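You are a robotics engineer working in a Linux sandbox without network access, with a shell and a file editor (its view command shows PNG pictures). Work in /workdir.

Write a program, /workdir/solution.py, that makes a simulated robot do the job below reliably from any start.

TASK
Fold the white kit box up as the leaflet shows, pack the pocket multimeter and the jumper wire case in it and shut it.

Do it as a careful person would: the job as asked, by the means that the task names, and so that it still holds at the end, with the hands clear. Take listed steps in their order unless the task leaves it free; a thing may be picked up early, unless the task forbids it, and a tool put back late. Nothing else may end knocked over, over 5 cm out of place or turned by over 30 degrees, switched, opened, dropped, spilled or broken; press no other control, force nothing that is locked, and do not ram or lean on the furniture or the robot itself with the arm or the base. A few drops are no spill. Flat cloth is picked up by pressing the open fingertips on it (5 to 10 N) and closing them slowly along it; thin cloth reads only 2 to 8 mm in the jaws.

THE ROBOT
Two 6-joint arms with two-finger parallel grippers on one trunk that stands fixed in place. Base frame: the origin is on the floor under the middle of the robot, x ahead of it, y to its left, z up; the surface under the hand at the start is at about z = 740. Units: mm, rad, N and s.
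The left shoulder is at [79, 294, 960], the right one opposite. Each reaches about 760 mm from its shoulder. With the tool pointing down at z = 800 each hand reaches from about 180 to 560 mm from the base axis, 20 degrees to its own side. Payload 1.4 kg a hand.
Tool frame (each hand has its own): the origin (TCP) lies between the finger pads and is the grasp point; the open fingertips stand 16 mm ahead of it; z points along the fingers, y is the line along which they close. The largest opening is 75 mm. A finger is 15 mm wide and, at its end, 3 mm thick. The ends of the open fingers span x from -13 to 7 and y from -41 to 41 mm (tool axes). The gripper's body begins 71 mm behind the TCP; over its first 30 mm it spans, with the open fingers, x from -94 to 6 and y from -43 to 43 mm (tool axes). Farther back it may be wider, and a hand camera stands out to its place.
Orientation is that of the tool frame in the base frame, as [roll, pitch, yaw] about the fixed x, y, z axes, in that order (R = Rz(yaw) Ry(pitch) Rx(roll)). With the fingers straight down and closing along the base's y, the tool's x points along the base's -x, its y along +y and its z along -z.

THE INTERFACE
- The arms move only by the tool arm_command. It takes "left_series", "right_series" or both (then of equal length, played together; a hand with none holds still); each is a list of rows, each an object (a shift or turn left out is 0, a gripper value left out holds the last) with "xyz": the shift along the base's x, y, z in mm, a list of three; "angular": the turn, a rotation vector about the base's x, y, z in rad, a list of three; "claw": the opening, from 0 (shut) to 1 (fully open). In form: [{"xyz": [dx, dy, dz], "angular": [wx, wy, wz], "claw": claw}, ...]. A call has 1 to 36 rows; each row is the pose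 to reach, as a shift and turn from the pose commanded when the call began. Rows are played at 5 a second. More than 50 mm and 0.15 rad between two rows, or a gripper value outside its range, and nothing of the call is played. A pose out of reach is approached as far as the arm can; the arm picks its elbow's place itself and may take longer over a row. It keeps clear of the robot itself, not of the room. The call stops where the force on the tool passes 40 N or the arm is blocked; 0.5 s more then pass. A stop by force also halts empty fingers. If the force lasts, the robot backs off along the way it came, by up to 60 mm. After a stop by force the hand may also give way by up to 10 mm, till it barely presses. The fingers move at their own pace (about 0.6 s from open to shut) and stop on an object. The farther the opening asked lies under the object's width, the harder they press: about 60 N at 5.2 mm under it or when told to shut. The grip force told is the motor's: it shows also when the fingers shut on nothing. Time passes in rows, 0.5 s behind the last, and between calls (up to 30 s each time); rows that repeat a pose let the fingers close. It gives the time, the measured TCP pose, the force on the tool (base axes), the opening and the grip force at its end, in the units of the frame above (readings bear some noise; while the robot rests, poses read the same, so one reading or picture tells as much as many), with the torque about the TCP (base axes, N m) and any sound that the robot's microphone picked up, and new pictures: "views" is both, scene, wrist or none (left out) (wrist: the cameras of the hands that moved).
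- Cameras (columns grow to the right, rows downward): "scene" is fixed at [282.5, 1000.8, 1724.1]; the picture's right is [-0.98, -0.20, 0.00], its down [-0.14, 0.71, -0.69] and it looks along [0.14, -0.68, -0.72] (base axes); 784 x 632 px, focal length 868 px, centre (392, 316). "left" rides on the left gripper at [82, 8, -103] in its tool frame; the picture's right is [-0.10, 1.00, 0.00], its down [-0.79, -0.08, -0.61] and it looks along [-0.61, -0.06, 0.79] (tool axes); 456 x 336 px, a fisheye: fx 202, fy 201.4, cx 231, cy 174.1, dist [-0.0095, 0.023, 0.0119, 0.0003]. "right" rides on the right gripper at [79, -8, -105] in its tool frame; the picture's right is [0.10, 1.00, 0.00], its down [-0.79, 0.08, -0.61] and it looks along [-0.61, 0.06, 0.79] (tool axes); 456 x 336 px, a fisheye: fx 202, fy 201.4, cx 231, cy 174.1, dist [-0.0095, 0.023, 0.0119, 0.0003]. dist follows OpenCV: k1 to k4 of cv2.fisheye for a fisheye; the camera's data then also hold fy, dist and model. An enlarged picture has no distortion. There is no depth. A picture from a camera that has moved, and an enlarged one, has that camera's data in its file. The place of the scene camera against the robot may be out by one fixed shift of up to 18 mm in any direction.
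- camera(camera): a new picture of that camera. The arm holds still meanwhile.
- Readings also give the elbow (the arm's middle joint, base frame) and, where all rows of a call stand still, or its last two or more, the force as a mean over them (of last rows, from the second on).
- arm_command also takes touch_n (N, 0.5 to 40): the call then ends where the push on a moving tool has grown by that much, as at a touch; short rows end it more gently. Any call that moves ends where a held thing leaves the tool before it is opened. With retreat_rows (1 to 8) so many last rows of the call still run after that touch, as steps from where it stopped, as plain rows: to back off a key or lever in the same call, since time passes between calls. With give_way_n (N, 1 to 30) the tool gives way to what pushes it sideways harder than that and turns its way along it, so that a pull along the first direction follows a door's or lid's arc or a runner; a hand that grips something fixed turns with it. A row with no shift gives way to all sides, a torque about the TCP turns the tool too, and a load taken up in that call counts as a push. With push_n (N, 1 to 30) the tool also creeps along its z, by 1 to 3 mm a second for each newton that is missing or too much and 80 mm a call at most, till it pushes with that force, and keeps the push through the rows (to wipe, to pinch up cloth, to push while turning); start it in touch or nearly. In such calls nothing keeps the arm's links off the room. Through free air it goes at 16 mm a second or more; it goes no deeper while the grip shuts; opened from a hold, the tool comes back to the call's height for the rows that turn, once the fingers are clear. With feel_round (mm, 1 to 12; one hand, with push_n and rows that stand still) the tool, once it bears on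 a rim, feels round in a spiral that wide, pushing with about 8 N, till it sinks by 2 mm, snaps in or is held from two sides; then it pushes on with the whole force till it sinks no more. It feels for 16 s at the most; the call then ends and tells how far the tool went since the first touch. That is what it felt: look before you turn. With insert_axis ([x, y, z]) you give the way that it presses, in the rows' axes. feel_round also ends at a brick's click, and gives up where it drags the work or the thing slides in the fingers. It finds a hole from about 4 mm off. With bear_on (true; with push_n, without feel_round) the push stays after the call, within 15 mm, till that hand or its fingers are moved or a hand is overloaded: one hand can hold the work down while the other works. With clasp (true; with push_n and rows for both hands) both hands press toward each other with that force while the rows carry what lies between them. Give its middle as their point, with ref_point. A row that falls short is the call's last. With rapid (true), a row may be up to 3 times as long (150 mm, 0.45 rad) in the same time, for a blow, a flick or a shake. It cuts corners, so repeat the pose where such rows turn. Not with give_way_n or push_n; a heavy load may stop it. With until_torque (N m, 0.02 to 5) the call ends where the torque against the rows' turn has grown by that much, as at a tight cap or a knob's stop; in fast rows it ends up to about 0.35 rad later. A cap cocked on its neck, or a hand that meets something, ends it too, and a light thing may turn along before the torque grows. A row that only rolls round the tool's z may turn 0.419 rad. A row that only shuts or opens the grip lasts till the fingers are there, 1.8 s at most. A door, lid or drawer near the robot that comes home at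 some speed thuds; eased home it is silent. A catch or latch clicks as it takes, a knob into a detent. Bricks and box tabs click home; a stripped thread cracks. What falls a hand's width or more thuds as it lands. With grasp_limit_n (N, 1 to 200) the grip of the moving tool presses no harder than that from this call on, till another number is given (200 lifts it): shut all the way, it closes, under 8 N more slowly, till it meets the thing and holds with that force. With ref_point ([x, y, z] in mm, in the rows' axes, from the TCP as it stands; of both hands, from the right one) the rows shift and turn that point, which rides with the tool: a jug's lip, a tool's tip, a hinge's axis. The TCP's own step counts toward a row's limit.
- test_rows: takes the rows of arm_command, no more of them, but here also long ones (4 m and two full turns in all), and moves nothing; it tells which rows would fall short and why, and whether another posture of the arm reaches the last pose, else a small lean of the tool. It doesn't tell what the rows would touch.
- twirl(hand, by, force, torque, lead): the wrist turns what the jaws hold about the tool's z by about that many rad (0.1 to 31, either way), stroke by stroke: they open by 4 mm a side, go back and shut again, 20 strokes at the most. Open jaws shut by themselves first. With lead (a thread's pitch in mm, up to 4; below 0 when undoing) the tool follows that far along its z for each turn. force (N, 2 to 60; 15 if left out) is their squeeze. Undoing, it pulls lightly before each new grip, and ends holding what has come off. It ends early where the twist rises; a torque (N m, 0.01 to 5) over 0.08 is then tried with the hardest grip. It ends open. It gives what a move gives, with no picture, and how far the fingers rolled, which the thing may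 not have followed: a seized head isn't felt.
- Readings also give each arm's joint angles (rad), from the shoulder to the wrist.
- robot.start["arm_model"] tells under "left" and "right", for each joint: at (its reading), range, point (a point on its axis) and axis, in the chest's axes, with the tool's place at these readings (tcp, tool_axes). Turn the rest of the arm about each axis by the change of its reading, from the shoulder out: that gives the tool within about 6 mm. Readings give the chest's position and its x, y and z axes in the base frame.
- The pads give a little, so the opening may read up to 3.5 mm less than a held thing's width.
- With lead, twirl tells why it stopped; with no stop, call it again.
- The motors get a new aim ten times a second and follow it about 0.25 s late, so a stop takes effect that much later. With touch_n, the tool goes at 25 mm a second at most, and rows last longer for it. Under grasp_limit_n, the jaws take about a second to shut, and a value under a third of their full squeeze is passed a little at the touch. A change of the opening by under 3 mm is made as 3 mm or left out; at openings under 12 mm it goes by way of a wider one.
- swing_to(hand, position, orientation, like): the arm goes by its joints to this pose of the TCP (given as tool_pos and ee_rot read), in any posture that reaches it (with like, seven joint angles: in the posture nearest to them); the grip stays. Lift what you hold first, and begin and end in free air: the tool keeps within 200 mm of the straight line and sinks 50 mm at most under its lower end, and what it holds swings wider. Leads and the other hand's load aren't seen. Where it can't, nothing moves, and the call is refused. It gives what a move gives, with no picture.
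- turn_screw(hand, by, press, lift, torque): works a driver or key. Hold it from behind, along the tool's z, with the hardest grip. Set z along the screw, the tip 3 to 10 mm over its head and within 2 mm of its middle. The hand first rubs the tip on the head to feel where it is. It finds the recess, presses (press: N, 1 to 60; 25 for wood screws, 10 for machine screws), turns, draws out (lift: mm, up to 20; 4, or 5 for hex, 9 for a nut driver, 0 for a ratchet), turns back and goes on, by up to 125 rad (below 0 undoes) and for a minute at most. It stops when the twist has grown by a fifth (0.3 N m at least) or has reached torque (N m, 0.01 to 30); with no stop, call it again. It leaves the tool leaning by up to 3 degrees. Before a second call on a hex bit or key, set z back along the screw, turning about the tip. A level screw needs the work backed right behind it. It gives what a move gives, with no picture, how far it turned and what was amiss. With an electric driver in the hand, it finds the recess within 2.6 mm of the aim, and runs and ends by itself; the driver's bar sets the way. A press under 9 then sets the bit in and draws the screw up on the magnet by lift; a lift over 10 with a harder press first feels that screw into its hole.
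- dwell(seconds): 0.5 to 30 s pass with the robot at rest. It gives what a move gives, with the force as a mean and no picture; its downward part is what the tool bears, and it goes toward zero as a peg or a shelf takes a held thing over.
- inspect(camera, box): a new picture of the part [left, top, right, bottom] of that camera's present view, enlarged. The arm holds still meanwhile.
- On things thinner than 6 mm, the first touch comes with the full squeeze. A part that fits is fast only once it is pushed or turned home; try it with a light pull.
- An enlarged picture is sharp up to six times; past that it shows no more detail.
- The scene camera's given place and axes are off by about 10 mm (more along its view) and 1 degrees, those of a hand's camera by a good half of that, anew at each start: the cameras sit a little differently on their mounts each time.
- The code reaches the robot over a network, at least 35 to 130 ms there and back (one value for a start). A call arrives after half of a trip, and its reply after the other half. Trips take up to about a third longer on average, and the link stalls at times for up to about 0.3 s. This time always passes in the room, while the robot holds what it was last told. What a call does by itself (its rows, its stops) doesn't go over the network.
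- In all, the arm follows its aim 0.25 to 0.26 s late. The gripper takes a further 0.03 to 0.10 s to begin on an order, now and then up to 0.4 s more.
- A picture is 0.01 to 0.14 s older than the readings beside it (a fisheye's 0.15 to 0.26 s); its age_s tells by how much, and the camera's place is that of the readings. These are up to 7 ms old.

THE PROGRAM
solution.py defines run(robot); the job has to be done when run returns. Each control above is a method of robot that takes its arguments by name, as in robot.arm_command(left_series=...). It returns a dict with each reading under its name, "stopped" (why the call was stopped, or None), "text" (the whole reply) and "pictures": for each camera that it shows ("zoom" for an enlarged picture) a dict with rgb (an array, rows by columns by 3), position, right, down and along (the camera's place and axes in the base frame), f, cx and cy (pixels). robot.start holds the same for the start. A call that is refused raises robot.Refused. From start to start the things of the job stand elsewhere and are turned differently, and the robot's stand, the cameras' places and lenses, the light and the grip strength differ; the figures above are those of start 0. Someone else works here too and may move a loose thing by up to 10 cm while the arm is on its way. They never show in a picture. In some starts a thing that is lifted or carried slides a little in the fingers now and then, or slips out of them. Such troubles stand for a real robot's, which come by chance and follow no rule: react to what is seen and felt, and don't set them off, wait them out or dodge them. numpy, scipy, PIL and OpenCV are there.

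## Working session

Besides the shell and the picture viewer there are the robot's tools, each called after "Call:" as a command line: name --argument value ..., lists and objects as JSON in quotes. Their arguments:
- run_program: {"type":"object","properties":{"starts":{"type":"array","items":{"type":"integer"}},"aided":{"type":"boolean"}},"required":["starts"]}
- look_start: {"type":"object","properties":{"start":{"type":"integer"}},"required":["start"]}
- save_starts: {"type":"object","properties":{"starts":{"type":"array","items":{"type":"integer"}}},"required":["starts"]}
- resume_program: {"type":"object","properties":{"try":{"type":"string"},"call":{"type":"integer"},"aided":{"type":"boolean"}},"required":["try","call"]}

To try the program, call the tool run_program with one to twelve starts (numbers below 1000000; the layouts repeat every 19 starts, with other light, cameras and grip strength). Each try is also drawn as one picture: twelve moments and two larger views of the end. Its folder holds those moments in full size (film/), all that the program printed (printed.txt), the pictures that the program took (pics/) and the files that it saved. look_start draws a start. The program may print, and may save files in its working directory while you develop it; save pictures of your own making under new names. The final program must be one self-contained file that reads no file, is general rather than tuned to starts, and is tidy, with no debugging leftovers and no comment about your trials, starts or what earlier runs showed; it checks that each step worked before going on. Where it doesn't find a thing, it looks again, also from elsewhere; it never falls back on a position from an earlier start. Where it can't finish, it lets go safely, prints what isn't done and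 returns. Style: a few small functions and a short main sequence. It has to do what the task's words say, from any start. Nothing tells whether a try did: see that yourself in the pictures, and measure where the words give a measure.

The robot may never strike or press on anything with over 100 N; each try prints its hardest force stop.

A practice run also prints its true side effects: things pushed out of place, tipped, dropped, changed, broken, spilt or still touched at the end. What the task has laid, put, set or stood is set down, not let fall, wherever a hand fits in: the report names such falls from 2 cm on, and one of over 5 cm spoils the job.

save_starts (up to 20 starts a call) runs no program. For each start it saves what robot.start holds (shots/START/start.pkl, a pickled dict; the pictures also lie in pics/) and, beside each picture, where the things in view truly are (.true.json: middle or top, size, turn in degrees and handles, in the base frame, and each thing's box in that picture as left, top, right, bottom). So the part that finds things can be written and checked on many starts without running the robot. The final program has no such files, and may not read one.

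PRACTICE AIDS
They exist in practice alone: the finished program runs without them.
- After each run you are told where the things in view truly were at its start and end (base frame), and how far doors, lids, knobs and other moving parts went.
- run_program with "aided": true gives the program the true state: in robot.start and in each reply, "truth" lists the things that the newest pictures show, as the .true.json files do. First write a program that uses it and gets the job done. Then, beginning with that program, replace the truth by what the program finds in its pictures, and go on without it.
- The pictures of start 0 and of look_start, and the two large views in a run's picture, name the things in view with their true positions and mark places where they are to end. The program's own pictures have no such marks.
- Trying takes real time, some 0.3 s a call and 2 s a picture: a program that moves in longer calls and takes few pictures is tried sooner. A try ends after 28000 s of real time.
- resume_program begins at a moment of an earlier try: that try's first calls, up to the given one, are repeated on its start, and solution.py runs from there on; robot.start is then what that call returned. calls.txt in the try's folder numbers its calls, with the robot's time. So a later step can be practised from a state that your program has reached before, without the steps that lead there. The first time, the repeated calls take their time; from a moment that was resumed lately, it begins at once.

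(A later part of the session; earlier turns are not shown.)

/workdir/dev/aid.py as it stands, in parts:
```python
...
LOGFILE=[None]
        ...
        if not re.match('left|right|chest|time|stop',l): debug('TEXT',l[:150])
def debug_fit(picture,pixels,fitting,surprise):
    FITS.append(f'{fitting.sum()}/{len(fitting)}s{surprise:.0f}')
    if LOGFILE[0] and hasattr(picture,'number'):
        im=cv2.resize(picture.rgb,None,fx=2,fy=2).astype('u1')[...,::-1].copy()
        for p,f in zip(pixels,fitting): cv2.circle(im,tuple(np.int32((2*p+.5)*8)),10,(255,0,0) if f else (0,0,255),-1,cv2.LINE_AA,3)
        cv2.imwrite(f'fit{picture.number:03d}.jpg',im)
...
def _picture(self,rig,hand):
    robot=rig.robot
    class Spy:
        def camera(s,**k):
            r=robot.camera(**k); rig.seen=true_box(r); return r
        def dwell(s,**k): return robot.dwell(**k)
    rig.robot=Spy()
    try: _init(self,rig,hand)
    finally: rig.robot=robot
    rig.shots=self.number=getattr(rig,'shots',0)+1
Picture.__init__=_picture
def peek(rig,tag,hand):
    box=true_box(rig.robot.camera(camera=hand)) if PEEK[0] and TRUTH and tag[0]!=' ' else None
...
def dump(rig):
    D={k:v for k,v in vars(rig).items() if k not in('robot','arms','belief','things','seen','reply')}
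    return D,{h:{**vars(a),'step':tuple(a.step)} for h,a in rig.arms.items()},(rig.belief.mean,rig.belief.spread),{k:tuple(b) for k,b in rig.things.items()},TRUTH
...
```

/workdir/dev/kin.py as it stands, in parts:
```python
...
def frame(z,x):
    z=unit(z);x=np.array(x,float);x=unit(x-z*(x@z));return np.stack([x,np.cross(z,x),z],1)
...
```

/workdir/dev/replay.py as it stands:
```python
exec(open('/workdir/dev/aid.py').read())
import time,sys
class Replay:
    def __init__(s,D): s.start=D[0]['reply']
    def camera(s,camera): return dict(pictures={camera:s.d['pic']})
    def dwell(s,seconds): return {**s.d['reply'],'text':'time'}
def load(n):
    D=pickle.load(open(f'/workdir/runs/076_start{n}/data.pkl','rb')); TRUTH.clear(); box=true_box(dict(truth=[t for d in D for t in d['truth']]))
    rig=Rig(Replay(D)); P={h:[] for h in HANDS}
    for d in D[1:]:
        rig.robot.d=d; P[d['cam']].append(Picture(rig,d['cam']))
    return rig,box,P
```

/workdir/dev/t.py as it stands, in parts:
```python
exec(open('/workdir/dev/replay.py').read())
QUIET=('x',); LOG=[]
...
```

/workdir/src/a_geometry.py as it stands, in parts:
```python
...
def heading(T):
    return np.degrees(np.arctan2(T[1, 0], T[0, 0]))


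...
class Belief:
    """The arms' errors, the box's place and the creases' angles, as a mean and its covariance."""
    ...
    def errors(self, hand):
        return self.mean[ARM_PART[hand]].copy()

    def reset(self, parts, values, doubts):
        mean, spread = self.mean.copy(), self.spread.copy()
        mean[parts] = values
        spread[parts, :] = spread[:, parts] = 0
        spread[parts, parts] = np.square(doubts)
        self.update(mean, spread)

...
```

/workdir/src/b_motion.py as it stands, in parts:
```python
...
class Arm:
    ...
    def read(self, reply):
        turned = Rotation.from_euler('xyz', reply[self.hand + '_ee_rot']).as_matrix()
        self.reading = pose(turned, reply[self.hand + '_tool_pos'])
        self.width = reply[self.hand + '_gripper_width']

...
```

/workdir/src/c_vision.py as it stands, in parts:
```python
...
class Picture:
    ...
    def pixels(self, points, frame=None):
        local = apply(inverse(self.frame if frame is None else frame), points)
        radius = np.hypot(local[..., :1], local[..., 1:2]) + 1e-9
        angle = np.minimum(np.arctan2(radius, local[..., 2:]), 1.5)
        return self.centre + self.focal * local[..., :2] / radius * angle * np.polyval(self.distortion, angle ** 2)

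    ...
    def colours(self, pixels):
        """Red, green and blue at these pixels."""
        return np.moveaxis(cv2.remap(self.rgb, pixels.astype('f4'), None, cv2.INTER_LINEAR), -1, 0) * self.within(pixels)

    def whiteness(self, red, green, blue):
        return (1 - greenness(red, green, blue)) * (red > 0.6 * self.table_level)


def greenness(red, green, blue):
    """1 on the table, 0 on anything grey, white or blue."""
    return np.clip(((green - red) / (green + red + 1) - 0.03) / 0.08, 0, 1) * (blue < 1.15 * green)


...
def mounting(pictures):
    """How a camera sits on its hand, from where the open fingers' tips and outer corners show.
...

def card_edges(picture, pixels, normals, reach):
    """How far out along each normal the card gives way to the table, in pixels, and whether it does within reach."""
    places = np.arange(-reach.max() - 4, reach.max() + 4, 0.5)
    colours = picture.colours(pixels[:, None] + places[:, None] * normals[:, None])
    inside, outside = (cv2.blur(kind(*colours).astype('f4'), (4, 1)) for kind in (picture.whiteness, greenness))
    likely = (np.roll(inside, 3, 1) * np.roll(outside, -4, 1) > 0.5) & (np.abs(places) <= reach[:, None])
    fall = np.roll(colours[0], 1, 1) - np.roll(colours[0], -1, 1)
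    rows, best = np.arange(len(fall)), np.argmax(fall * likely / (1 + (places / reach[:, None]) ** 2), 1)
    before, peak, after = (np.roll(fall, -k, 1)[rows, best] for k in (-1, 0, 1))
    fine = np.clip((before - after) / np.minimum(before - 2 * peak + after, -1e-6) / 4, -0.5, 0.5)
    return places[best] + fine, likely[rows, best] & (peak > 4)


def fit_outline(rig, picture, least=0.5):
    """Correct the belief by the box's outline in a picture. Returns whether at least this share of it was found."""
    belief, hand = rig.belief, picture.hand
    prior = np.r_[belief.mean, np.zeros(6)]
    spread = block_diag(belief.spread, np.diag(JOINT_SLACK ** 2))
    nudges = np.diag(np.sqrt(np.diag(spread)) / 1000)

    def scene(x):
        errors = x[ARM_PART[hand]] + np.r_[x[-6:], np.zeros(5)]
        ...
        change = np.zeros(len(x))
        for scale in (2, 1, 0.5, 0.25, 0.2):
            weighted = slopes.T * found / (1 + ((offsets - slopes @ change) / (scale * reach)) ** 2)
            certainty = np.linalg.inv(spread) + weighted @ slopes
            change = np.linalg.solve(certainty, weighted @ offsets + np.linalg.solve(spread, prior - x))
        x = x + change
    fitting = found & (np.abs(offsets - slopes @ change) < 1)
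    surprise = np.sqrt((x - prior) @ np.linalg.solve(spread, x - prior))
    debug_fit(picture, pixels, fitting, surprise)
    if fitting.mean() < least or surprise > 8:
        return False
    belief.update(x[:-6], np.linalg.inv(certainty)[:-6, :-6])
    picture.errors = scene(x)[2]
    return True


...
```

View /workdir/m.png

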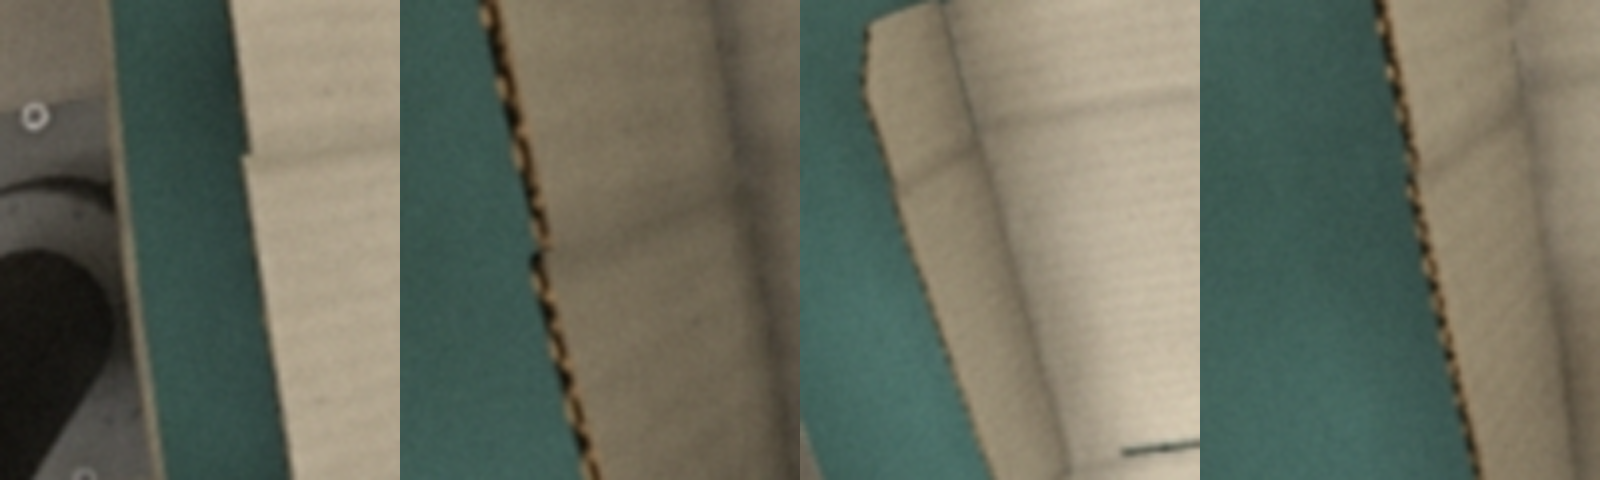

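```bash
cd /workdir; python - <<'E'
s=open('src/c_vision.py').read()
a=s.index("def card_edges"); b=s.index("def fit_outline")
s=s[:a]+'''def card_edges(picture, pixels, normals, reach):
    """How far out along each normal the card gives way to the table, in pixels, and whether it does within reach.

    The card's cut edge is dark, so the change is looked for in hue rather than in brightness."""
    places = np.arange(-reach.max() - 9, reach.max() + 4, 0.5)
    red, green, blue = picture.colours(pixels[:, None] + places[:, None] * normals[:, None])
    white, table = np.float32(picture.whiteness(red, green, blue)), np.float32(greenness(red, green, blue))
    hue = green - red * np.median(np.r_[green[white > 0.9] / red[white > 0.9], 1])
    white, table = cv2.blur(white, (16, 1)), cv2.blur(table, (4, 1))
    likely = (np.roll(white, 8, 1) > 0.3) & (np.roll(table, 3, 1) < 0.5) & (np.roll(table, -4, 1) > 0.7)
    likely &= np.abs(places) <= reach[:, None]
    rise = np.roll(hue, -2, 1) - np.roll(hue, 2, 1)
    rows, best = np.arange(len(rise)), np.argmax(rise * likely / (1 + (places / reach[:, None]) ** 2), 1)
    before, peak, after = (np.roll(rise, -k, 1)[rows, best] for k in (-1, 0, 1))
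    fine = np.clip((before - after) / np.minimum(before - 2 * peak + after, -1e-6) / 4, -0.5, 0.5)
    return places[best] + fine, likely[rows, best] & (peak > 4)


'''+s[b:]
s=s.replace("debug_fit(picture, pixels, fitting, surprise)","debug_fit(picture, pixels, fitting, surprise, offsets - slopes @ change)")
open('src/c_vision.py','w').write(s)
s=open('dev/aid.py').read()
s=s.replace("def debug_fit(picture,pixels,fitting,surprise):\n","RES=[]\ndef debug_fit(picture,pixels,fitting,surprise,res):\n    RES.append((fitting.mean(),np.median(np.abs(res)),surprise))\n")
s=s.replace("    rig.shots=self.number=getattr(rig,'shots',0)+1\n","    rig.shots=self.number=getattr(rig,'shots',0)+1\n    if LOGFILE[0]: pickle.dump(({**vars(self),'rgb':self.rgb.astype('f2')},dump(rig),rig.seen and (rig.seen.frame,rig.seen.angles)),open(f'shot{self.number:03d}.pkl','wb'))\n")
open('dev/aid.py','w').write(s)
E
cat > dev/t2.py <<'E'
exec(open('/workdir/dev/replay.py').read())
new=card_edges
src=open('/workdir/dev/src_076/c_vision.py').read(); exec(src[src.index('def card_edges'):src.index('def fit_outline')]); old=card_edges
for n in (1,3,5,6,8):
    rig,box,P=load(n); out=[]
    for h in HANDS: rig.arms[h].mount=mounting(P[h][:5])
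    for card_edges in (old,new):
        rig.belief=Belief(); rig.belief.reset(PLACE_PART,np.r_[box.frame[:2,3],heading(box.frame)],(12,12,4)); RES.clear()
        for p in P['left'][:5]+P['right'][2:5]+P['right'][:2]: p.errors=None; fit_outline(rig,p)
        R=np.array(RES); out.append(f'{R[:,0].mean():.2f} {np.median(R[:,1]):.2f} s{R[:,2].mean():.1f} {rig.box.frame[:2,3]-box.frame[:2,3]} {rig.belief.errors("left")[6:9]}')
    print(n,*out,sep=' | ')
E
python dev/t2.py
```

```text
1 | 0.88 0.16 s1.0 [-2.1 -1.1] [ 5.2 -0.3 -4.3] | 0.87 0.24 s1.2 [-2.7 -1.6] [ 5.2 -0.5 -4.7]
3 | 0.92 0.13 s1.2 [4.4 0.3] [ 5.4 -0.7 -5.3] | 0.92 0.22 s1.3 [ 2.  -2.5] [ 6.2 -0.8 -3.6]
5 | 0.81 0.20 s1.3 [-4.3  1.2] [-5.5  1.5 -3.6] | 0.80 0.27 s1.5 [-5.6  0.8] [-6.   1.3 -4.3]
6 | 0.91 0.16 s1.0 [-8.7  0.1] [ 2.7 -0.4 -4.2] | 0.89 0.24 s1.1 [-8.7 -1.3] [ 2.3 -1.2 -4.5]
8 | 0.94 0.17 s1.3 [ 1.6 -2.9] [ 8.9 -1.8 -4.6] | 0.93 0.20 s1.2 [ 0.  -4.5] [ 9.3 -1.5 -4.2]
```

```bash
cd /workdir && ls && wc -l src/*.py dev/*.py && cat src/a_geometry.py
```

```text
all_scene.png
at.sh
data.pkl
dev
fk.py
geo.py
go.sh
last.sh
lg.sh
m.png
m2.png
mont.py
pics
rect.png
rect.py
rectall.py
runs
shots
solution.py
src
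start0
   317 src/a_geometry.py
   262 src/b_motion.py
   405 src/c_vision.py
   453 src/d_folding.py
   150 src/e_packing.py
   142 src/f_job.py
   104 dev/aid.py
    34 dev/armmodel.py
    53 dev/body.py
    41 dev/cal.py
    43 dev/collfit.py
    22 dev/collfit2.py
    18 dev/dry.py
    30 dev/fake.py
    40 dev/fingers.py
    63 dev/fit0.py
    42 dev/handeye.py
    61 dev/kin.py
    60 dev/lib.py
    26 dev/map.py
    49 dev/model.py
    44 dev/old_clamp.py
   152 dev/old_lever.py
   102 dev/old_lever2.py
   113 dev/old_nip.py
   145 dev/old_nip2.py
    41 dev/refine.py
    12 dev/replay.py
    15 dev/s_back.py
    14 dev/s_flaps.py
    11 dev/s_shoehorn.py
    21 dev/scan.py
     9 dev/stiff.py
    18 dev/t.py
    11 dev/t2.py
    43 dev/views.py
    21 dev/x15.py
  3187 total
import itertools
import re
from typing import NamedTuple

import cv2
import numpy as np
from scipy.linalg import block_diag
from scipy.optimize import least_squares
from scipy.spatial.distance import cdist
from scipy.spatial.transform import Rotation

X, Y, Z = np.eye(3)
TABLE = 740.0
HANDS = ('left', 'right')


class Failed(Exception):
    """A step did not work."""


class NoRoom(Failed):
    """The arms cannot do a step where the things lie now."""


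# ---------------------------------------------------------------- poses

def unit(v):
    return np.asarray(v, float) / np.linalg.norm(v)


def cross(a, b):
    return np.array([a[1] * b[2] - a[2] * b[1], a[2] * b[0] - a[0] * b[2], a[0] * b[1] - a[1] * b[0]])


def rotation(vector):
    return cv2.Rodrigues(np.asarray(vector, float))[0]


def rotvec(matrix):
    return Rotation.from_matrix(matrix).as_rotvec()


def pose(axes=np.eye(3), place=(0, 0, 0)):
    T = np.eye(4)
    T[:3, :3], T[:3, 3] = axes, place
    return T


def inverse(T):
    return pose(T[:3, :3].T, -T[:3, :3].T @ T[:3, 3])


def apply(T, points):
    return np.asarray(points, float) @ T[:3, :3].T + T[:3, 3]


def shift(*offset):
    return pose(place=offset)


def turn(axis, degrees, about=(0, 0, 0)):
    R = rotation(np.radians(degrees) * np.asarray(axis, float))
    return pose(R, about - R @ about)


def on_table(x, y, yaw):
    return shift(x, y, TABLE) @ turn(Z, yaw)


def heading(T):
    return np.degrees(np.arctan2(T[1, 0], T[0, 0]))


def blend(A, B, share):
    turned = rotation(rotvec(B[:3, :3] @ A[:3, :3].T) * share)
    return pose(turned @ A[:3, :3], A[:3, 3] + (B[:3, 3] - A[:3, 3]) * share)


def ray(degrees):
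    return np.array([np.cos(np.radians(degrees)), np.sin(np.radians(degrees)), 0])


def pointing(azimuth, tilt, roll):
    """Tool axes: the fingers point down, with the wrist tilted toward the azimuth."""
    return (turn(ray(azimuth + 90), tilt) @ turn(Z, azimuth + roll) @ turn(Y, 180))[:3, :3]


# ---------------------------------------------------------------- the arms

SIDE = {'left': 1, 'right': -1}
UPPER_ARM, FOREARM, FOREARM_BEND, WRIST_LINK, HAND_LENGTH, HAND_OFFSET = 264.0, 252.2, 0.2402, 74.1, 166.0, 44.5
JOINT_RANGE = np.array([[-2.58, 3.01], [-1.53, 2.05], [0.45, 3.05], [-1.535, 1.535], [0.04, 3.10], [-2.05, 2.05]])
JOINT_STIFFNESS = np.array([70, 70, 70, 10, 10, 10]) * 1e3  # N mm per rad
TIP = np.array([-1.5, 0, 16])  # between the fingertips, in the tool frame
WIDEST = 75.0
FIRM = 55  # a limit on the squeeze that lets the gripper use its whole strength, in N


def shoulder(hand):
    return np.array([60, 300 * SIDE[hand], 960.0])


def joints_for(hand, T):
    """Joint angles for a tool pose. The elbow is stretched, and so out of its range, where the pose is too far."""
    x, z = T[:3, 0], T[:3, 2]
    wrist = T[:3, 3] - HAND_LENGTH * z - HAND_OFFSET * x - shoulder(hand)
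    outward = unit(wrist * (1, 1, 0))
    across = cross(Z, outward)
    link = unit(z - (z @ across) * across)
    fore = wrist - WRIST_LINK * link
    reach, height = fore @ outward - 20, fore[2]
    cosine = (reach ** 2 + height ** 2 - UPPER_ARM ** 2 - FOREARM ** 2) / (2 * UPPER_ARM * FOREARM)
    elbow = np.arccos(np.clip(cosine, -1, 1))
    lift = np.arctan2(reach, height) - np.arctan2(FOREARM * np.sin(elbow), UPPER_ARM + FOREARM * np.cos(elbow))
    pitch = np.arctan2(link @ outward, link[2]) % (2 * np.pi)
    x0 = cross(across, link)
    return np.array([-SIDE[hand] * np.arctan2(outward[1], outward[0]), lift, elbow + FOREARM_BEND,
                     pitch - lift - elbow - FOREARM_BEND, np.pi / 2 + SIDE[hand] * np.arcsin(z @ across),
                     -SIDE[hand] * np.arctan2(x @ cross(z, x0), x @ x0)])


def chain(hand, q):
    """The tool pose at these joint angles, with the joints' axes and a point on each."""
    side = SIDE[hand]
    outward = np.array([np.cos(q[0]), -side * np.sin(q[0]), 0])
    across = cross(Z, outward)
    upper, fore, link = (outward * np.sin(a) + Z * np.cos(a) for a in (q[1], q[1] + q[2] - FOREARM_BEND, q[1:4].sum()))
    points = shoulder(hand) + np.cumsum(
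        [0 * Z, 20 * outward, UPPER_ARM * upper, FOREARM * fore, WRIST_LINK * link, 0 * Z], 0)
    z = link * np.sin(q[4]) - side * across * np.cos(q[4])
    x0 = cross(across, link)
    x = x0 * np.cos(q[5]) - side * cross(z, x0) * np.sin(q[5])
    T = pose(np.array([x, cross(z, x), z]).T, points[5] + HAND_LENGTH * z + HAND_OFFSET * x)
    return T, np.array([-side * Z, across, across, across, -side * x0, -side * z]), points


def footing(hand, errors):
    """How an arm's foot is displaced. Its errors are six joint angles, a shift and two tilts."""
    return shift(*shoulder(hand) + errors[6:9]) @ pose(rotation([*errors[9:], 0])) @ shift(*-shoulder(hand))


def true_pose(hand, reading, errors):
    return footing(hand, errors) @ chain(hand, joints_for(hand, reading) + errors[:6])[0]


FINGER_BALLS = np.array([(x, radius, z, radius) for z, radius, xs in (
    (14.4, 1.6, (-7, -1.5, 4)), (6, 2.6, (-11, -4, 3)), (-3, 3.6, (-16, -7, 2.5)), (-14, 4.8, (-23, -11, 1)),
    (-27, 6.2, (-32, -16, 0)), (-42, 8, (-50, -25, -2)), (-58, 11, (-85, -65, -45, -25, -4))) for x in xs])
HAND_BALLS = np.array([(x, y, -80, 10) for x in (-85, -58, -31, -4) for y in (-34, 0, 34)]
                      + [(-44.5, 0, z, 31) for z in (-112, -140, -170)] + [(-82, 0, -100, 15), (92, 0, -115, 20)]
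                      + [(x, 0, -115, 10) for x in (0, 25, 50)])
FINGERTIP_BALLS = 24  # so many of the first balls are the part of the fingers that works on things
GRIPPER_BALLS = 2 * len(FINGER_BALLS) + len(HAND_BALLS)


def arm_fingers(width):
    finger = FINGER_BALLS + (0, width / 2, 0, 0)
    return np.hstack([finger, finger * (1, -1, 1, 1)]).reshape(-1, 4)


def arm_balls(hand, q, width):
    """The arm as balls (x, y, z, radius), from the fingertips to the shoulder."""
    T, axes, points = chain(hand, q)
    balls = np.vstack([arm_fingers(width), HAND_BALLS])
    balls[:, :3] = apply(T, balls[:, :3])
    motor = SIDE[hand] * axes[4]
    links = [(*points[4] + 42 * motor, 33), (*points[4] + 65 * motor, 33),
             (*(points[3] + points[4]) / 2 + 38 * motor, 30), (*points[3], 40), (*points[2], 50)]
    links += [(*points[3] + (points[2] - points[3]) * s, 36) for s in (0.16, 0.32, 0.48, 0.64, 0.8)]
    links += [(*points[2] + (points[1] - points[2]) * s, 38) for s in (0.2, 0.4, 0.6)]
    return np.vstack([balls, links])


class Block(NamedTuple):
    name: str
    frame: np.ndarray
    low: tuple
    high: tuple

    def gaps(self, balls):
        local = (balls[:, :3] - self.frame[:3, 3]) @ self.frame[:3, :3]
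        beyond = np.maximum(self.low - local, local - self.high)
        return np.linalg.norm(np.maximum(beyond, 0), axis=1) + np.minimum(beyond.max(1), 0) - balls[:, 3]

    def grown(self, margin):
        return self._replace(low=np.subtract(self.low, margin), high=np.add(self.high, margin))

    def covers(self, eye, points):
        """Whether the block lies on the lines of sight from the eye through these points."""
        start, ways = apply(inverse(self.frame), eye), (points - eye) @ self.frame[:3, :3] + 1e-9
        a, b = (self.low - start) / ways, (self.high - start) / ways
        return np.maximum(np.minimum(a, b).max(-1), 0) < np.maximum(a, b).min(-1)


STAND = (Block('beam', pose(), (-110, -430, 790), (140, 430, 880)), Block('pole', pose(), (-90, -40, 0), (-10, 40, 1800)))
TABLE_TOP = Block('table', pose(), (0, -2000, 0), (2000, 2000, TABLE))


# ---------------------------------------------------------------- the box
# Its frame lies under the middle of the base: y points to the lid, x to the right side.

CARD = 3.0
CREASE_MOMENT = 130  # what it takes to fold a long crease, in N mm


def mirrored(outline):
    return [(-x, y) for x, y in outline[::-1]]


def symmetric(half):
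    return half + mirrored(half)


class Panel(NamedTuple):
    parent: str
    axis: tuple
    pivot: tuple
    outline: list


SIDE_WALL = [(96.6, -78.2), (143.5, -78.2), (143.5, 78.2), (96.6, 78.2)]
FRONT_EAR = [(98.8, -78.2), (98.8, -137.1), (131.0, -137.1), (141.4, -116.5), (141.4, -78.2)]
BACK_EAR = [(99.5, 78.2), (141.5, 78.2), (141.5, 112.7), (131.2, 132.4), (99.5, 132.4)]
WING = [(91.8, 134.8), (98.3, 136), (106.7, 141.2), (113.6, 149), (122.4, 163.3), (129.9, 178.5), (129.9, 259.9),
        (91.8, 275.3)]
SLOT = [(34.7, -76.8), (70.9, -76.8), (70.9, -72.5), (34.7, -72.5)]
PANELS = {
    'base': Panel(None, None, None, symmetric([(96.6, -81.6), (96.6, 81.6)])),
    'right side': Panel('base', -Y, (96.6, 0), SIDE_WALL),
    'left side': Panel('base', Y, (-96.6, 0), mirrored(SIDE_WALL)),
    'right front ear': Panel('right side', -X, (96.6, -78.2), FRONT_EAR),
    'left front ear': Panel('left side', -X, (-96.6, -78.2), mirrored(FRONT_EAR)),
    'right back ear': Panel('right side', X, (96.6, 78.2), BACK_EAR),
    'left back ear': Panel('left side', X, (-96.6, 78.2), mirrored(BACK_EAR)),
    'front wall': Panel('base', -X, (0, -81.6), symmetric([(97, -128.5), (97, -81.6)])),
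    'wall top': Panel('front wall', -X, (0, -128.5), symmetric([(93, -135.3), (93, -128.5)])),
    'inner wall': Panel('wall top', -X, (0, -135.3), symmetric(
        [(35.5, -179), (37, -182), (69, -182), (70.5, -179), (89.7, -179), (92.8, -135.3)])),
    'back wall': Panel('base', X, (0, 81.6), symmetric([(96.4, 81.6), (96.4, 128.7)])),
    'lid': Panel('back wall', X, (0, 128.7), symmetric([(92.5, 128.7), (92.5, 281.7)])),
    'right lid wing': Panel('lid', -Y, (91.8, 281.7), WING),
    'left lid wing': Panel('lid', Y, (-91.8, 281.7), mirrored(WING)),
    'lid flap': Panel('lid', X, (0, 281.7), symmetric([(86.5, 281.7), (75, 320)])),
}


class Box:
    """Where the box lies and how far each crease is folded, in degrees."""

    def __init__(self, frame, angles=None):
        self.frame = frame
        self.angles = {**dict.fromkeys(list(PANELS)[1:], 0.0), **(angles or {})}
        self.frames = {'base': frame}
        for name, angle in self.angles.items():
            panel = PANELS[name]
            self.frames[name] = self.frames[panel.parent] @ turn(panel.axis, angle, np.r_[panel.pivot, CARD / 2])

    def folded(self, angles):
        return Box(self.frame, {**self.angles, **angles})

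    def crease(self, name):
        """A crease's frame: x runs out along the unfolded panel, y is the way it folds, z is its axis."""
        panel = PANELS[name]
        return self.frames[panel.parent] @ pose(np.array([cross(Z, panel.axis), Z, panel.axis]).T,
                                                (*panel.pivot, CARD / 2))

    def blocks(self, moving=()):
        """The panels as obstacles, but for the moving ones and what hangs on them."""
        left_out, blocks = set(moving), []
        for name, panel in PANELS.items():
            if name in left_out or panel.parent in left_out:
                left_out.add(name)
            else:
                blocks.append(Block(name, self.frames[name], (*np.min(panel.outline, 0), 0),
                                    (*np.max(panel.outline, 0), CARD)))
        return blocks


# ---------------------------------------------------------------- what is believed

ARM_ERRORS = np.r_[np.radians([0, 0.5, 0.4, 0, 0, 0]), 0, 0, -4, np.radians([0, -1.1])]
ARM_DOUBTS = np.r_[np.radians([0.4, 0.6, 0.6, 2.5, 1.5, 3]), 10, 2.5, 3, np.radians([0.25, 0.4])]
JOINT_SLACK = np.radians([0.12, 0.12, 0.12, 0.3, 0.3, 0.3])  # what differs from one posture to the next
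ARM_PART, PLACE_PART = {'left': slice(0, 11), 'right': slice(11, 22)}, [22, 23, 24]
CREASE_PART = {name: 25 + k for k, name in enumerate(list(PANELS)[1:])}


def believed_box(values):
    return Box(on_table(*values[PLACE_PART]), {name: values[k] for name, k in CREASE_PART.items()})


class Belief:
    """The arms' errors, the box's place and the creases' angles, as a mean and its covariance."""

    def __init__(self):
        self.update(np.r_[ARM_ERRORS, ARM_ERRORS, np.zeros(17)],
                    np.diag(np.r_[ARM_DOUBTS, ARM_DOUBTS, np.full(17, 0.2)] ** 2))

    def update(self, mean, spread):
        self.mean, self.spread, self.box = mean, spread, believed_box(mean)

    def errors(self, hand):
        return self.mean[ARM_PART[hand]].copy()

    def reset(self, parts, values, doubts):
        mean, spread = self.mean.copy(), self.spread.copy()
        mean[parts] = values
        spread[parts, :] = spread[:, parts] = 0
        spread[parts, parts] = np.square(doubts)
        self.update(mean, spread)

    def expect(self, angles, doubt=8):
        self.reset([CREASE_PART[name] for name in angles], list(angles.values()), doubt)

    def loosen(self):
        """Allow for the box having slid a little, and for its folds having crept."""
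        self.spread += np.diag(np.r_[np.zeros(22), 3, 3, 1, 0.015 * self.mean[25:]] ** 2)
```

```bash
cd /workdir && cat src/b_motion.py
```

```text
# ---------------------------------------------------------------- moving

class Step(NamedTuple):
    """Where a hand is truly to be, how wide open, and with what force it is to push there."""
    pose: np.ndarray
    width: float
    force: np.ndarray = np.zeros(3)
    at: np.ndarray = TIP

    def moved(self, offset):
        return self._replace(pose=shift(*offset) @ self.pose)

    def lifted(self, height):
        return Step(shift(0, 0, height) @ self.pose, self.width, at=self.at)

    def back(self, distance):
        return Step(self.pose @ shift(0, 0, -distance), self.width)

    def toward(self, other, share):
        return Step(blend(self.pose, other.pose, share),
                    *(a + (b - a) * share for a, b in zip(self[1:], other[1:])))


def other(hand):
    return HANDS[hand == 'left']


def parked(hand):
    return Step(chain(hand, np.array([-0.6, 0.0, 1.55, 1.3, np.pi / 2, 0]))[0], WIDEST)


def stride(A, B, pace):
    """How many rows it takes from one pose to the next at so many mm a row."""
    angle = np.linalg.norm(rotvec(B[:3, :3] @ A[:3, :3].T))
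    return max(np.linalg.norm(B[:3, 3] - A[:3, 3]), 310 * angle) / pace


def apart(bulk, other_bulk):
    """The room between two arms, the lesser of that in their true and in their commanded postures."""
    pairs = zip(*(b[:, :, FINGERTIP_BALLS:].reshape(2, -1, 4) for b in (bulk, other_bulk)))
    return min((cdist(a[:, :3], b[:, :3]) - a[:, 3:] - b[:, 3]).min() for a, b in pairs) - 8


class Arm:
    def __init__(self, hand, reply):
        self.hand = hand
        self.errors = ARM_ERRORS
        self.mount = None  # the camera's frame in the tool's
        self.trim = np.zeros(6)  # what is added to the command against the joints' friction
        self.read(reply)
        self.command = self.reading
        self.step = Step(self.pose, WIDEST)

    def read(self, reply):
        turned = Rotation.from_euler('xyz', reply[self.hand + '_ee_rot']).as_matrix()
        self.reading = pose(turned, reply[self.hand + '_tool_pos'])
        self.width = reply[self.hand + '_gripper_width']

    @property
    def pose(self):
        return true_pose(self.hand, self.reading, self.errors)

    def strain(self, step):
        """How far the soft joints give under the step's force."""
        if not step.force.any():
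            return np.zeros(6)
        T, axes, points = chain(self.hand, joints_for(self.hand, step.pose))
        return np.cross(axes, apply(T, step.at) - points) @ step.force / JOINT_STIFFNESS

    def aim(self, step):
        """The joint angles to command so that the arm truly rests at the step's pose under the step's force."""
        q = joints_for(self.hand, inverse(footing(self.hand, self.errors)) @ step.pose)
        return q - self.errors[:6] + self.strain(step)

    def command_for(self, step):
        return chain(self.hand, self.aim(step) + self.trim)[0]

    def postures(self, steps):
        """The joint angles at the steps: as they truly will be, and as they are commanded."""
        return np.array([[joints_for(self.hand, step.pose) for step in steps], [self.aim(step) for step in steps]])

    def bulk(self, steps, postures=None, width=None):
        return np.array([[arm_balls(self.hand, q, width or step.width) for q, step in zip(angles, steps)]
                         for angles in (self.postures(steps) if postures is None else postures)])


class Rig:
    """The robot's two arms and what they must keep clear of."""

    def __init__(self, robot):
        self.robot = robot
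        self.arms = {hand: Arm(hand, robot.start) for hand in HANDS}
        self.belief = Belief()
        self.things = {}  # blocks, by name
        self.table = None  # the corners of its top
        self.worker = 'left'  # the hand that last came to the box
        self.clicks = 0

    @property
    def box(self):
        return self.belief.box

    def note(self, reply):
        for arm in self.arms.values():
            arm.read(reply)
        self.clicks += ''.join(re.findall('heard.*', reply['text'])).count('click')
        debug_reply(self, reply)
        return reply

    def wait(self, seconds):
        self.note(self.robot.dwell(seconds=seconds))

    def play(self, hand, steps, pace=10, rest=0, squeeze=None):
        """Lead a hand through the steps at so many mm a row. Returns what a stop has left of them."""
        arm, rows = self.arms[hand], []
        last, command = arm.step, arm.command
        for step in steps:
            count = int(max(stride(last.pose, step.pose, pace), stride(command, arm.command_for(step), pace))) + 1
            for i in range(count):
                between = last.toward(step, (i + 1) / count)
                aim = arm.command_for(between)
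                parts = int(stride(command, aim, 45)) + 1
                rows += [(blend(command, aim, (k + 1) / parts), between) for k in range(parts)]
                command = aim
            last = step
        rows += rows[-1:] * rest
        options = {'grasp_limit_n': squeeze} if squeeze else {}
        for first in range(0, len(rows), 36):
            part = rows[first:first + 36]
            series = [{'xyz': (T[:3, 3] - arm.command[:3, 3]).tolist(),
                       'angular': rotvec(T[:3, :3] @ arm.command[:3, :3].T).tolist(),
                       'claw': float(np.clip(step.width / WIDEST, 0, 1))} for T, step in part]
            reply = self.note(self.robot.arm_command(**{hand + '_series': series}, **options))
            arm.command, arm.step = part[-1]
            if reply['stopped'] or 'out of reach' in reply['text']:
                debug('STOP', (reply['stopped'] or '')[:200], [l for l in reply['text'].split('\n') if 'reach' in l])
                row = re.search(r'row (\d+)', reply['stopped'] or '')
                left = [step for _, step in rows[first + (min(int(row[1]), len(part)) - 1 if row else 0):]]
                arm.command, arm.step = arm.reading, Step(arm.pose, left[0].width)
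                return left
        return []

    def move(self, hand, steps, **options):
        """As play, but it takes the way up again after a jolt."""
        for _ in range(3):
            steps = self.play(hand, steps, **options)
            if not steps:
                return
        raise Failed(f'the {hand} hand is held up')

    def settle(self, hand, within=1.0):
        """Lead the command on till the hand has truly come to its step."""
        arm = self.arms[hand]
        for _ in range(3):
            if stride(arm.pose, arm.step.pose, within) < 1:
                break
            arm.trim = np.clip(arm.trim + joints_for(hand, arm.step.pose) - joints_for(hand, arm.pose), -0.15, 0.15)
            self.move(hand, [arm.step], pace=20, rest=1)

    def grip(self, hand, width, squeeze=FIRM):
        self.move(hand, [self.arms[hand].step._replace(width=width)], rest=2, squeeze=squeeze)
        return self.arms[hand].width

    def clearance(self, hand, steps, box=None, moving=(), working=True, mate=None, but=()):
        """The least room, in mm, that the arm has at these steps from its joints' ends and from all around."""
        arm, rest = self.arms[hand], self.arms[other(hand)]
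        postures = arm.postures(steps)
        angles = postures.reshape(-1, 6)
        room = {'joints': 150 * np.minimum(angles - JOINT_RANGE[:, 0], JOINT_RANGE[:, 1] - angles).min()}
        room['strain'] = 400 * (0.26 - np.abs([arm.strain(step) for step in steps]).max())
        if min(room.values()) > -10:
            both = arm.bulk(steps, postures)
            room['arm'] = apart(both, rest.bulk([rest.step]) if mate is None else mate)
            wide = arm.bulk(steps, postures, WIDEST).reshape(-1, 4)
            room['stand'] = min(block.gaps(wide).min() - 20 for block in STAND)
            bulk = both[0, :, FINGERTIP_BALLS if working else 0:].reshape(-1, 4)
            for block in [TABLE_TOP] + (box or self.box).blocks(moving):
                room[block.name] = 2 * block.gaps(bulk).min()
            for name, block in self.things.items():
                if name not in but:
                    room[name] = block.gaps(both[0].reshape(-1, 4)).min() - 8
        self.tightest = min(room, key=room.get)
        return room[self.tightest]

    def alone(self, hand, steps, **options):
        """The clearance with the other arm parked."""
        return self.clearance(hand, steps, mate=self.arms[other(hand)].bulk([parked(other(hand))]), **options)

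    def let_go(self, hand):
        """If a hand is pressing on something, lift it off."""
        step = self.arms[hand].step
        if step.force.any():
            self.give_way(other(hand), [step.lifted(60)])
            self.move(hand, [step.lifted(0), step.lifted(60)], pace=20)

    def give_way(self, hand, steps):
        """Park a hand if it is idle and in the way of the other one's steps. Returns whether it was."""
        in_way = self.idle(hand) and apart(self.arms[other(hand)].bulk(steps), self.arms[hand].bulk([self.arms[hand].step])) < 12
        if in_way:
            self.move(hand, self.way_to(hand, parked(hand))[0], pace=42)
        return in_way

    def way_to(self, hand, goal):
        """The lowest way through free air that has room enough, or else the one with the most, and that room."""
        start = self.arms[hand].step
        ends = min(self.clearance(hand, [start, goal], working=False), 16)
        home, best = joints_for(hand, parked(hand).pose), (None, -np.inf)
        for lift, homeward in sorted(itertools.product((0, 50, 100, 150), (0, 0.3, 0.6, 1)), key=lambda w: w[0] + 200 * w[1]):
            a, b = (joints_for(hand, step.moved(lift * Z).pose) for step in (start, goal))
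            middle = (a + b) / 2 * (1 - homeward) + home * homeward
            arc = [*np.linspace(a, middle, 6, endpoint=False), *np.linspace(middle, b, 7)]
            way = [Step(chain(hand, q)[0], goal.width) for q in arc]
            way = [start.moved(lift / 2 * Z)] + way + [goal.moved(lift / 2 * Z), goal]
            best = max(best, (way, self.clearance(hand, way, working=False)), key=lambda pair: pair[1])
            if best[1] > ends - 2:
                break
        return thinned([start] + best[0], 40), best[1]

    def travel(self, hand, goal):
        """Bring a hand to a step through free air."""
        self.let_go(hand)
        arm = self.arms[hand]
        arm.trim, arm.errors = np.zeros(6), self.belief.errors(hand)
        way, room = self.way_to(hand, goal)
        if self.give_way(other(hand), way):
            way, room = self.way_to(hand, goal)
        debug_travel(self, hand, way, room)
        self.move(hand, way, pace=42)

    def idle(self, hand):
        return not self.arms[hand].step.force.any()

    def park(self, hand):
        if stride(self.arms[hand].step.pose, parked(hand).pose, 10) > 1:
            self.travel(hand, parked(hand))


def thinned(steps, pace):
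    """The steps after the first, without those that lie less than a row apart."""
    kept = steps[:1]
    for step, following in zip(steps[1:], steps[2:]):
        if stride(kept[-1].pose, following.pose, pace) > 1:
            kept.append(step)
    return kept[1:] + steps[-1:]


def best_of(what, options, room_of):
    """The option that leaves the most room, less what it costs. Options are pairs of cost and choice."""
    best = (-np.inf, -np.inf, None)
    for cost, option in sorted(options, key=lambda pair: pair[0]):
        if 20 - cost <= best[0]:
            break
        room = room_of(option)
        merit = np.interp(room, (-100, -2, 0, 6, 20), (-2000, -1000, -30, 6, 20)) - cost
        if merit > best[0]:
            best = merit, room, option
    debug_plan(what, best[2], room_of)
    if best[1] < -2:
        raise NoRoom(f'no room to {what}')
    return best[2]
```

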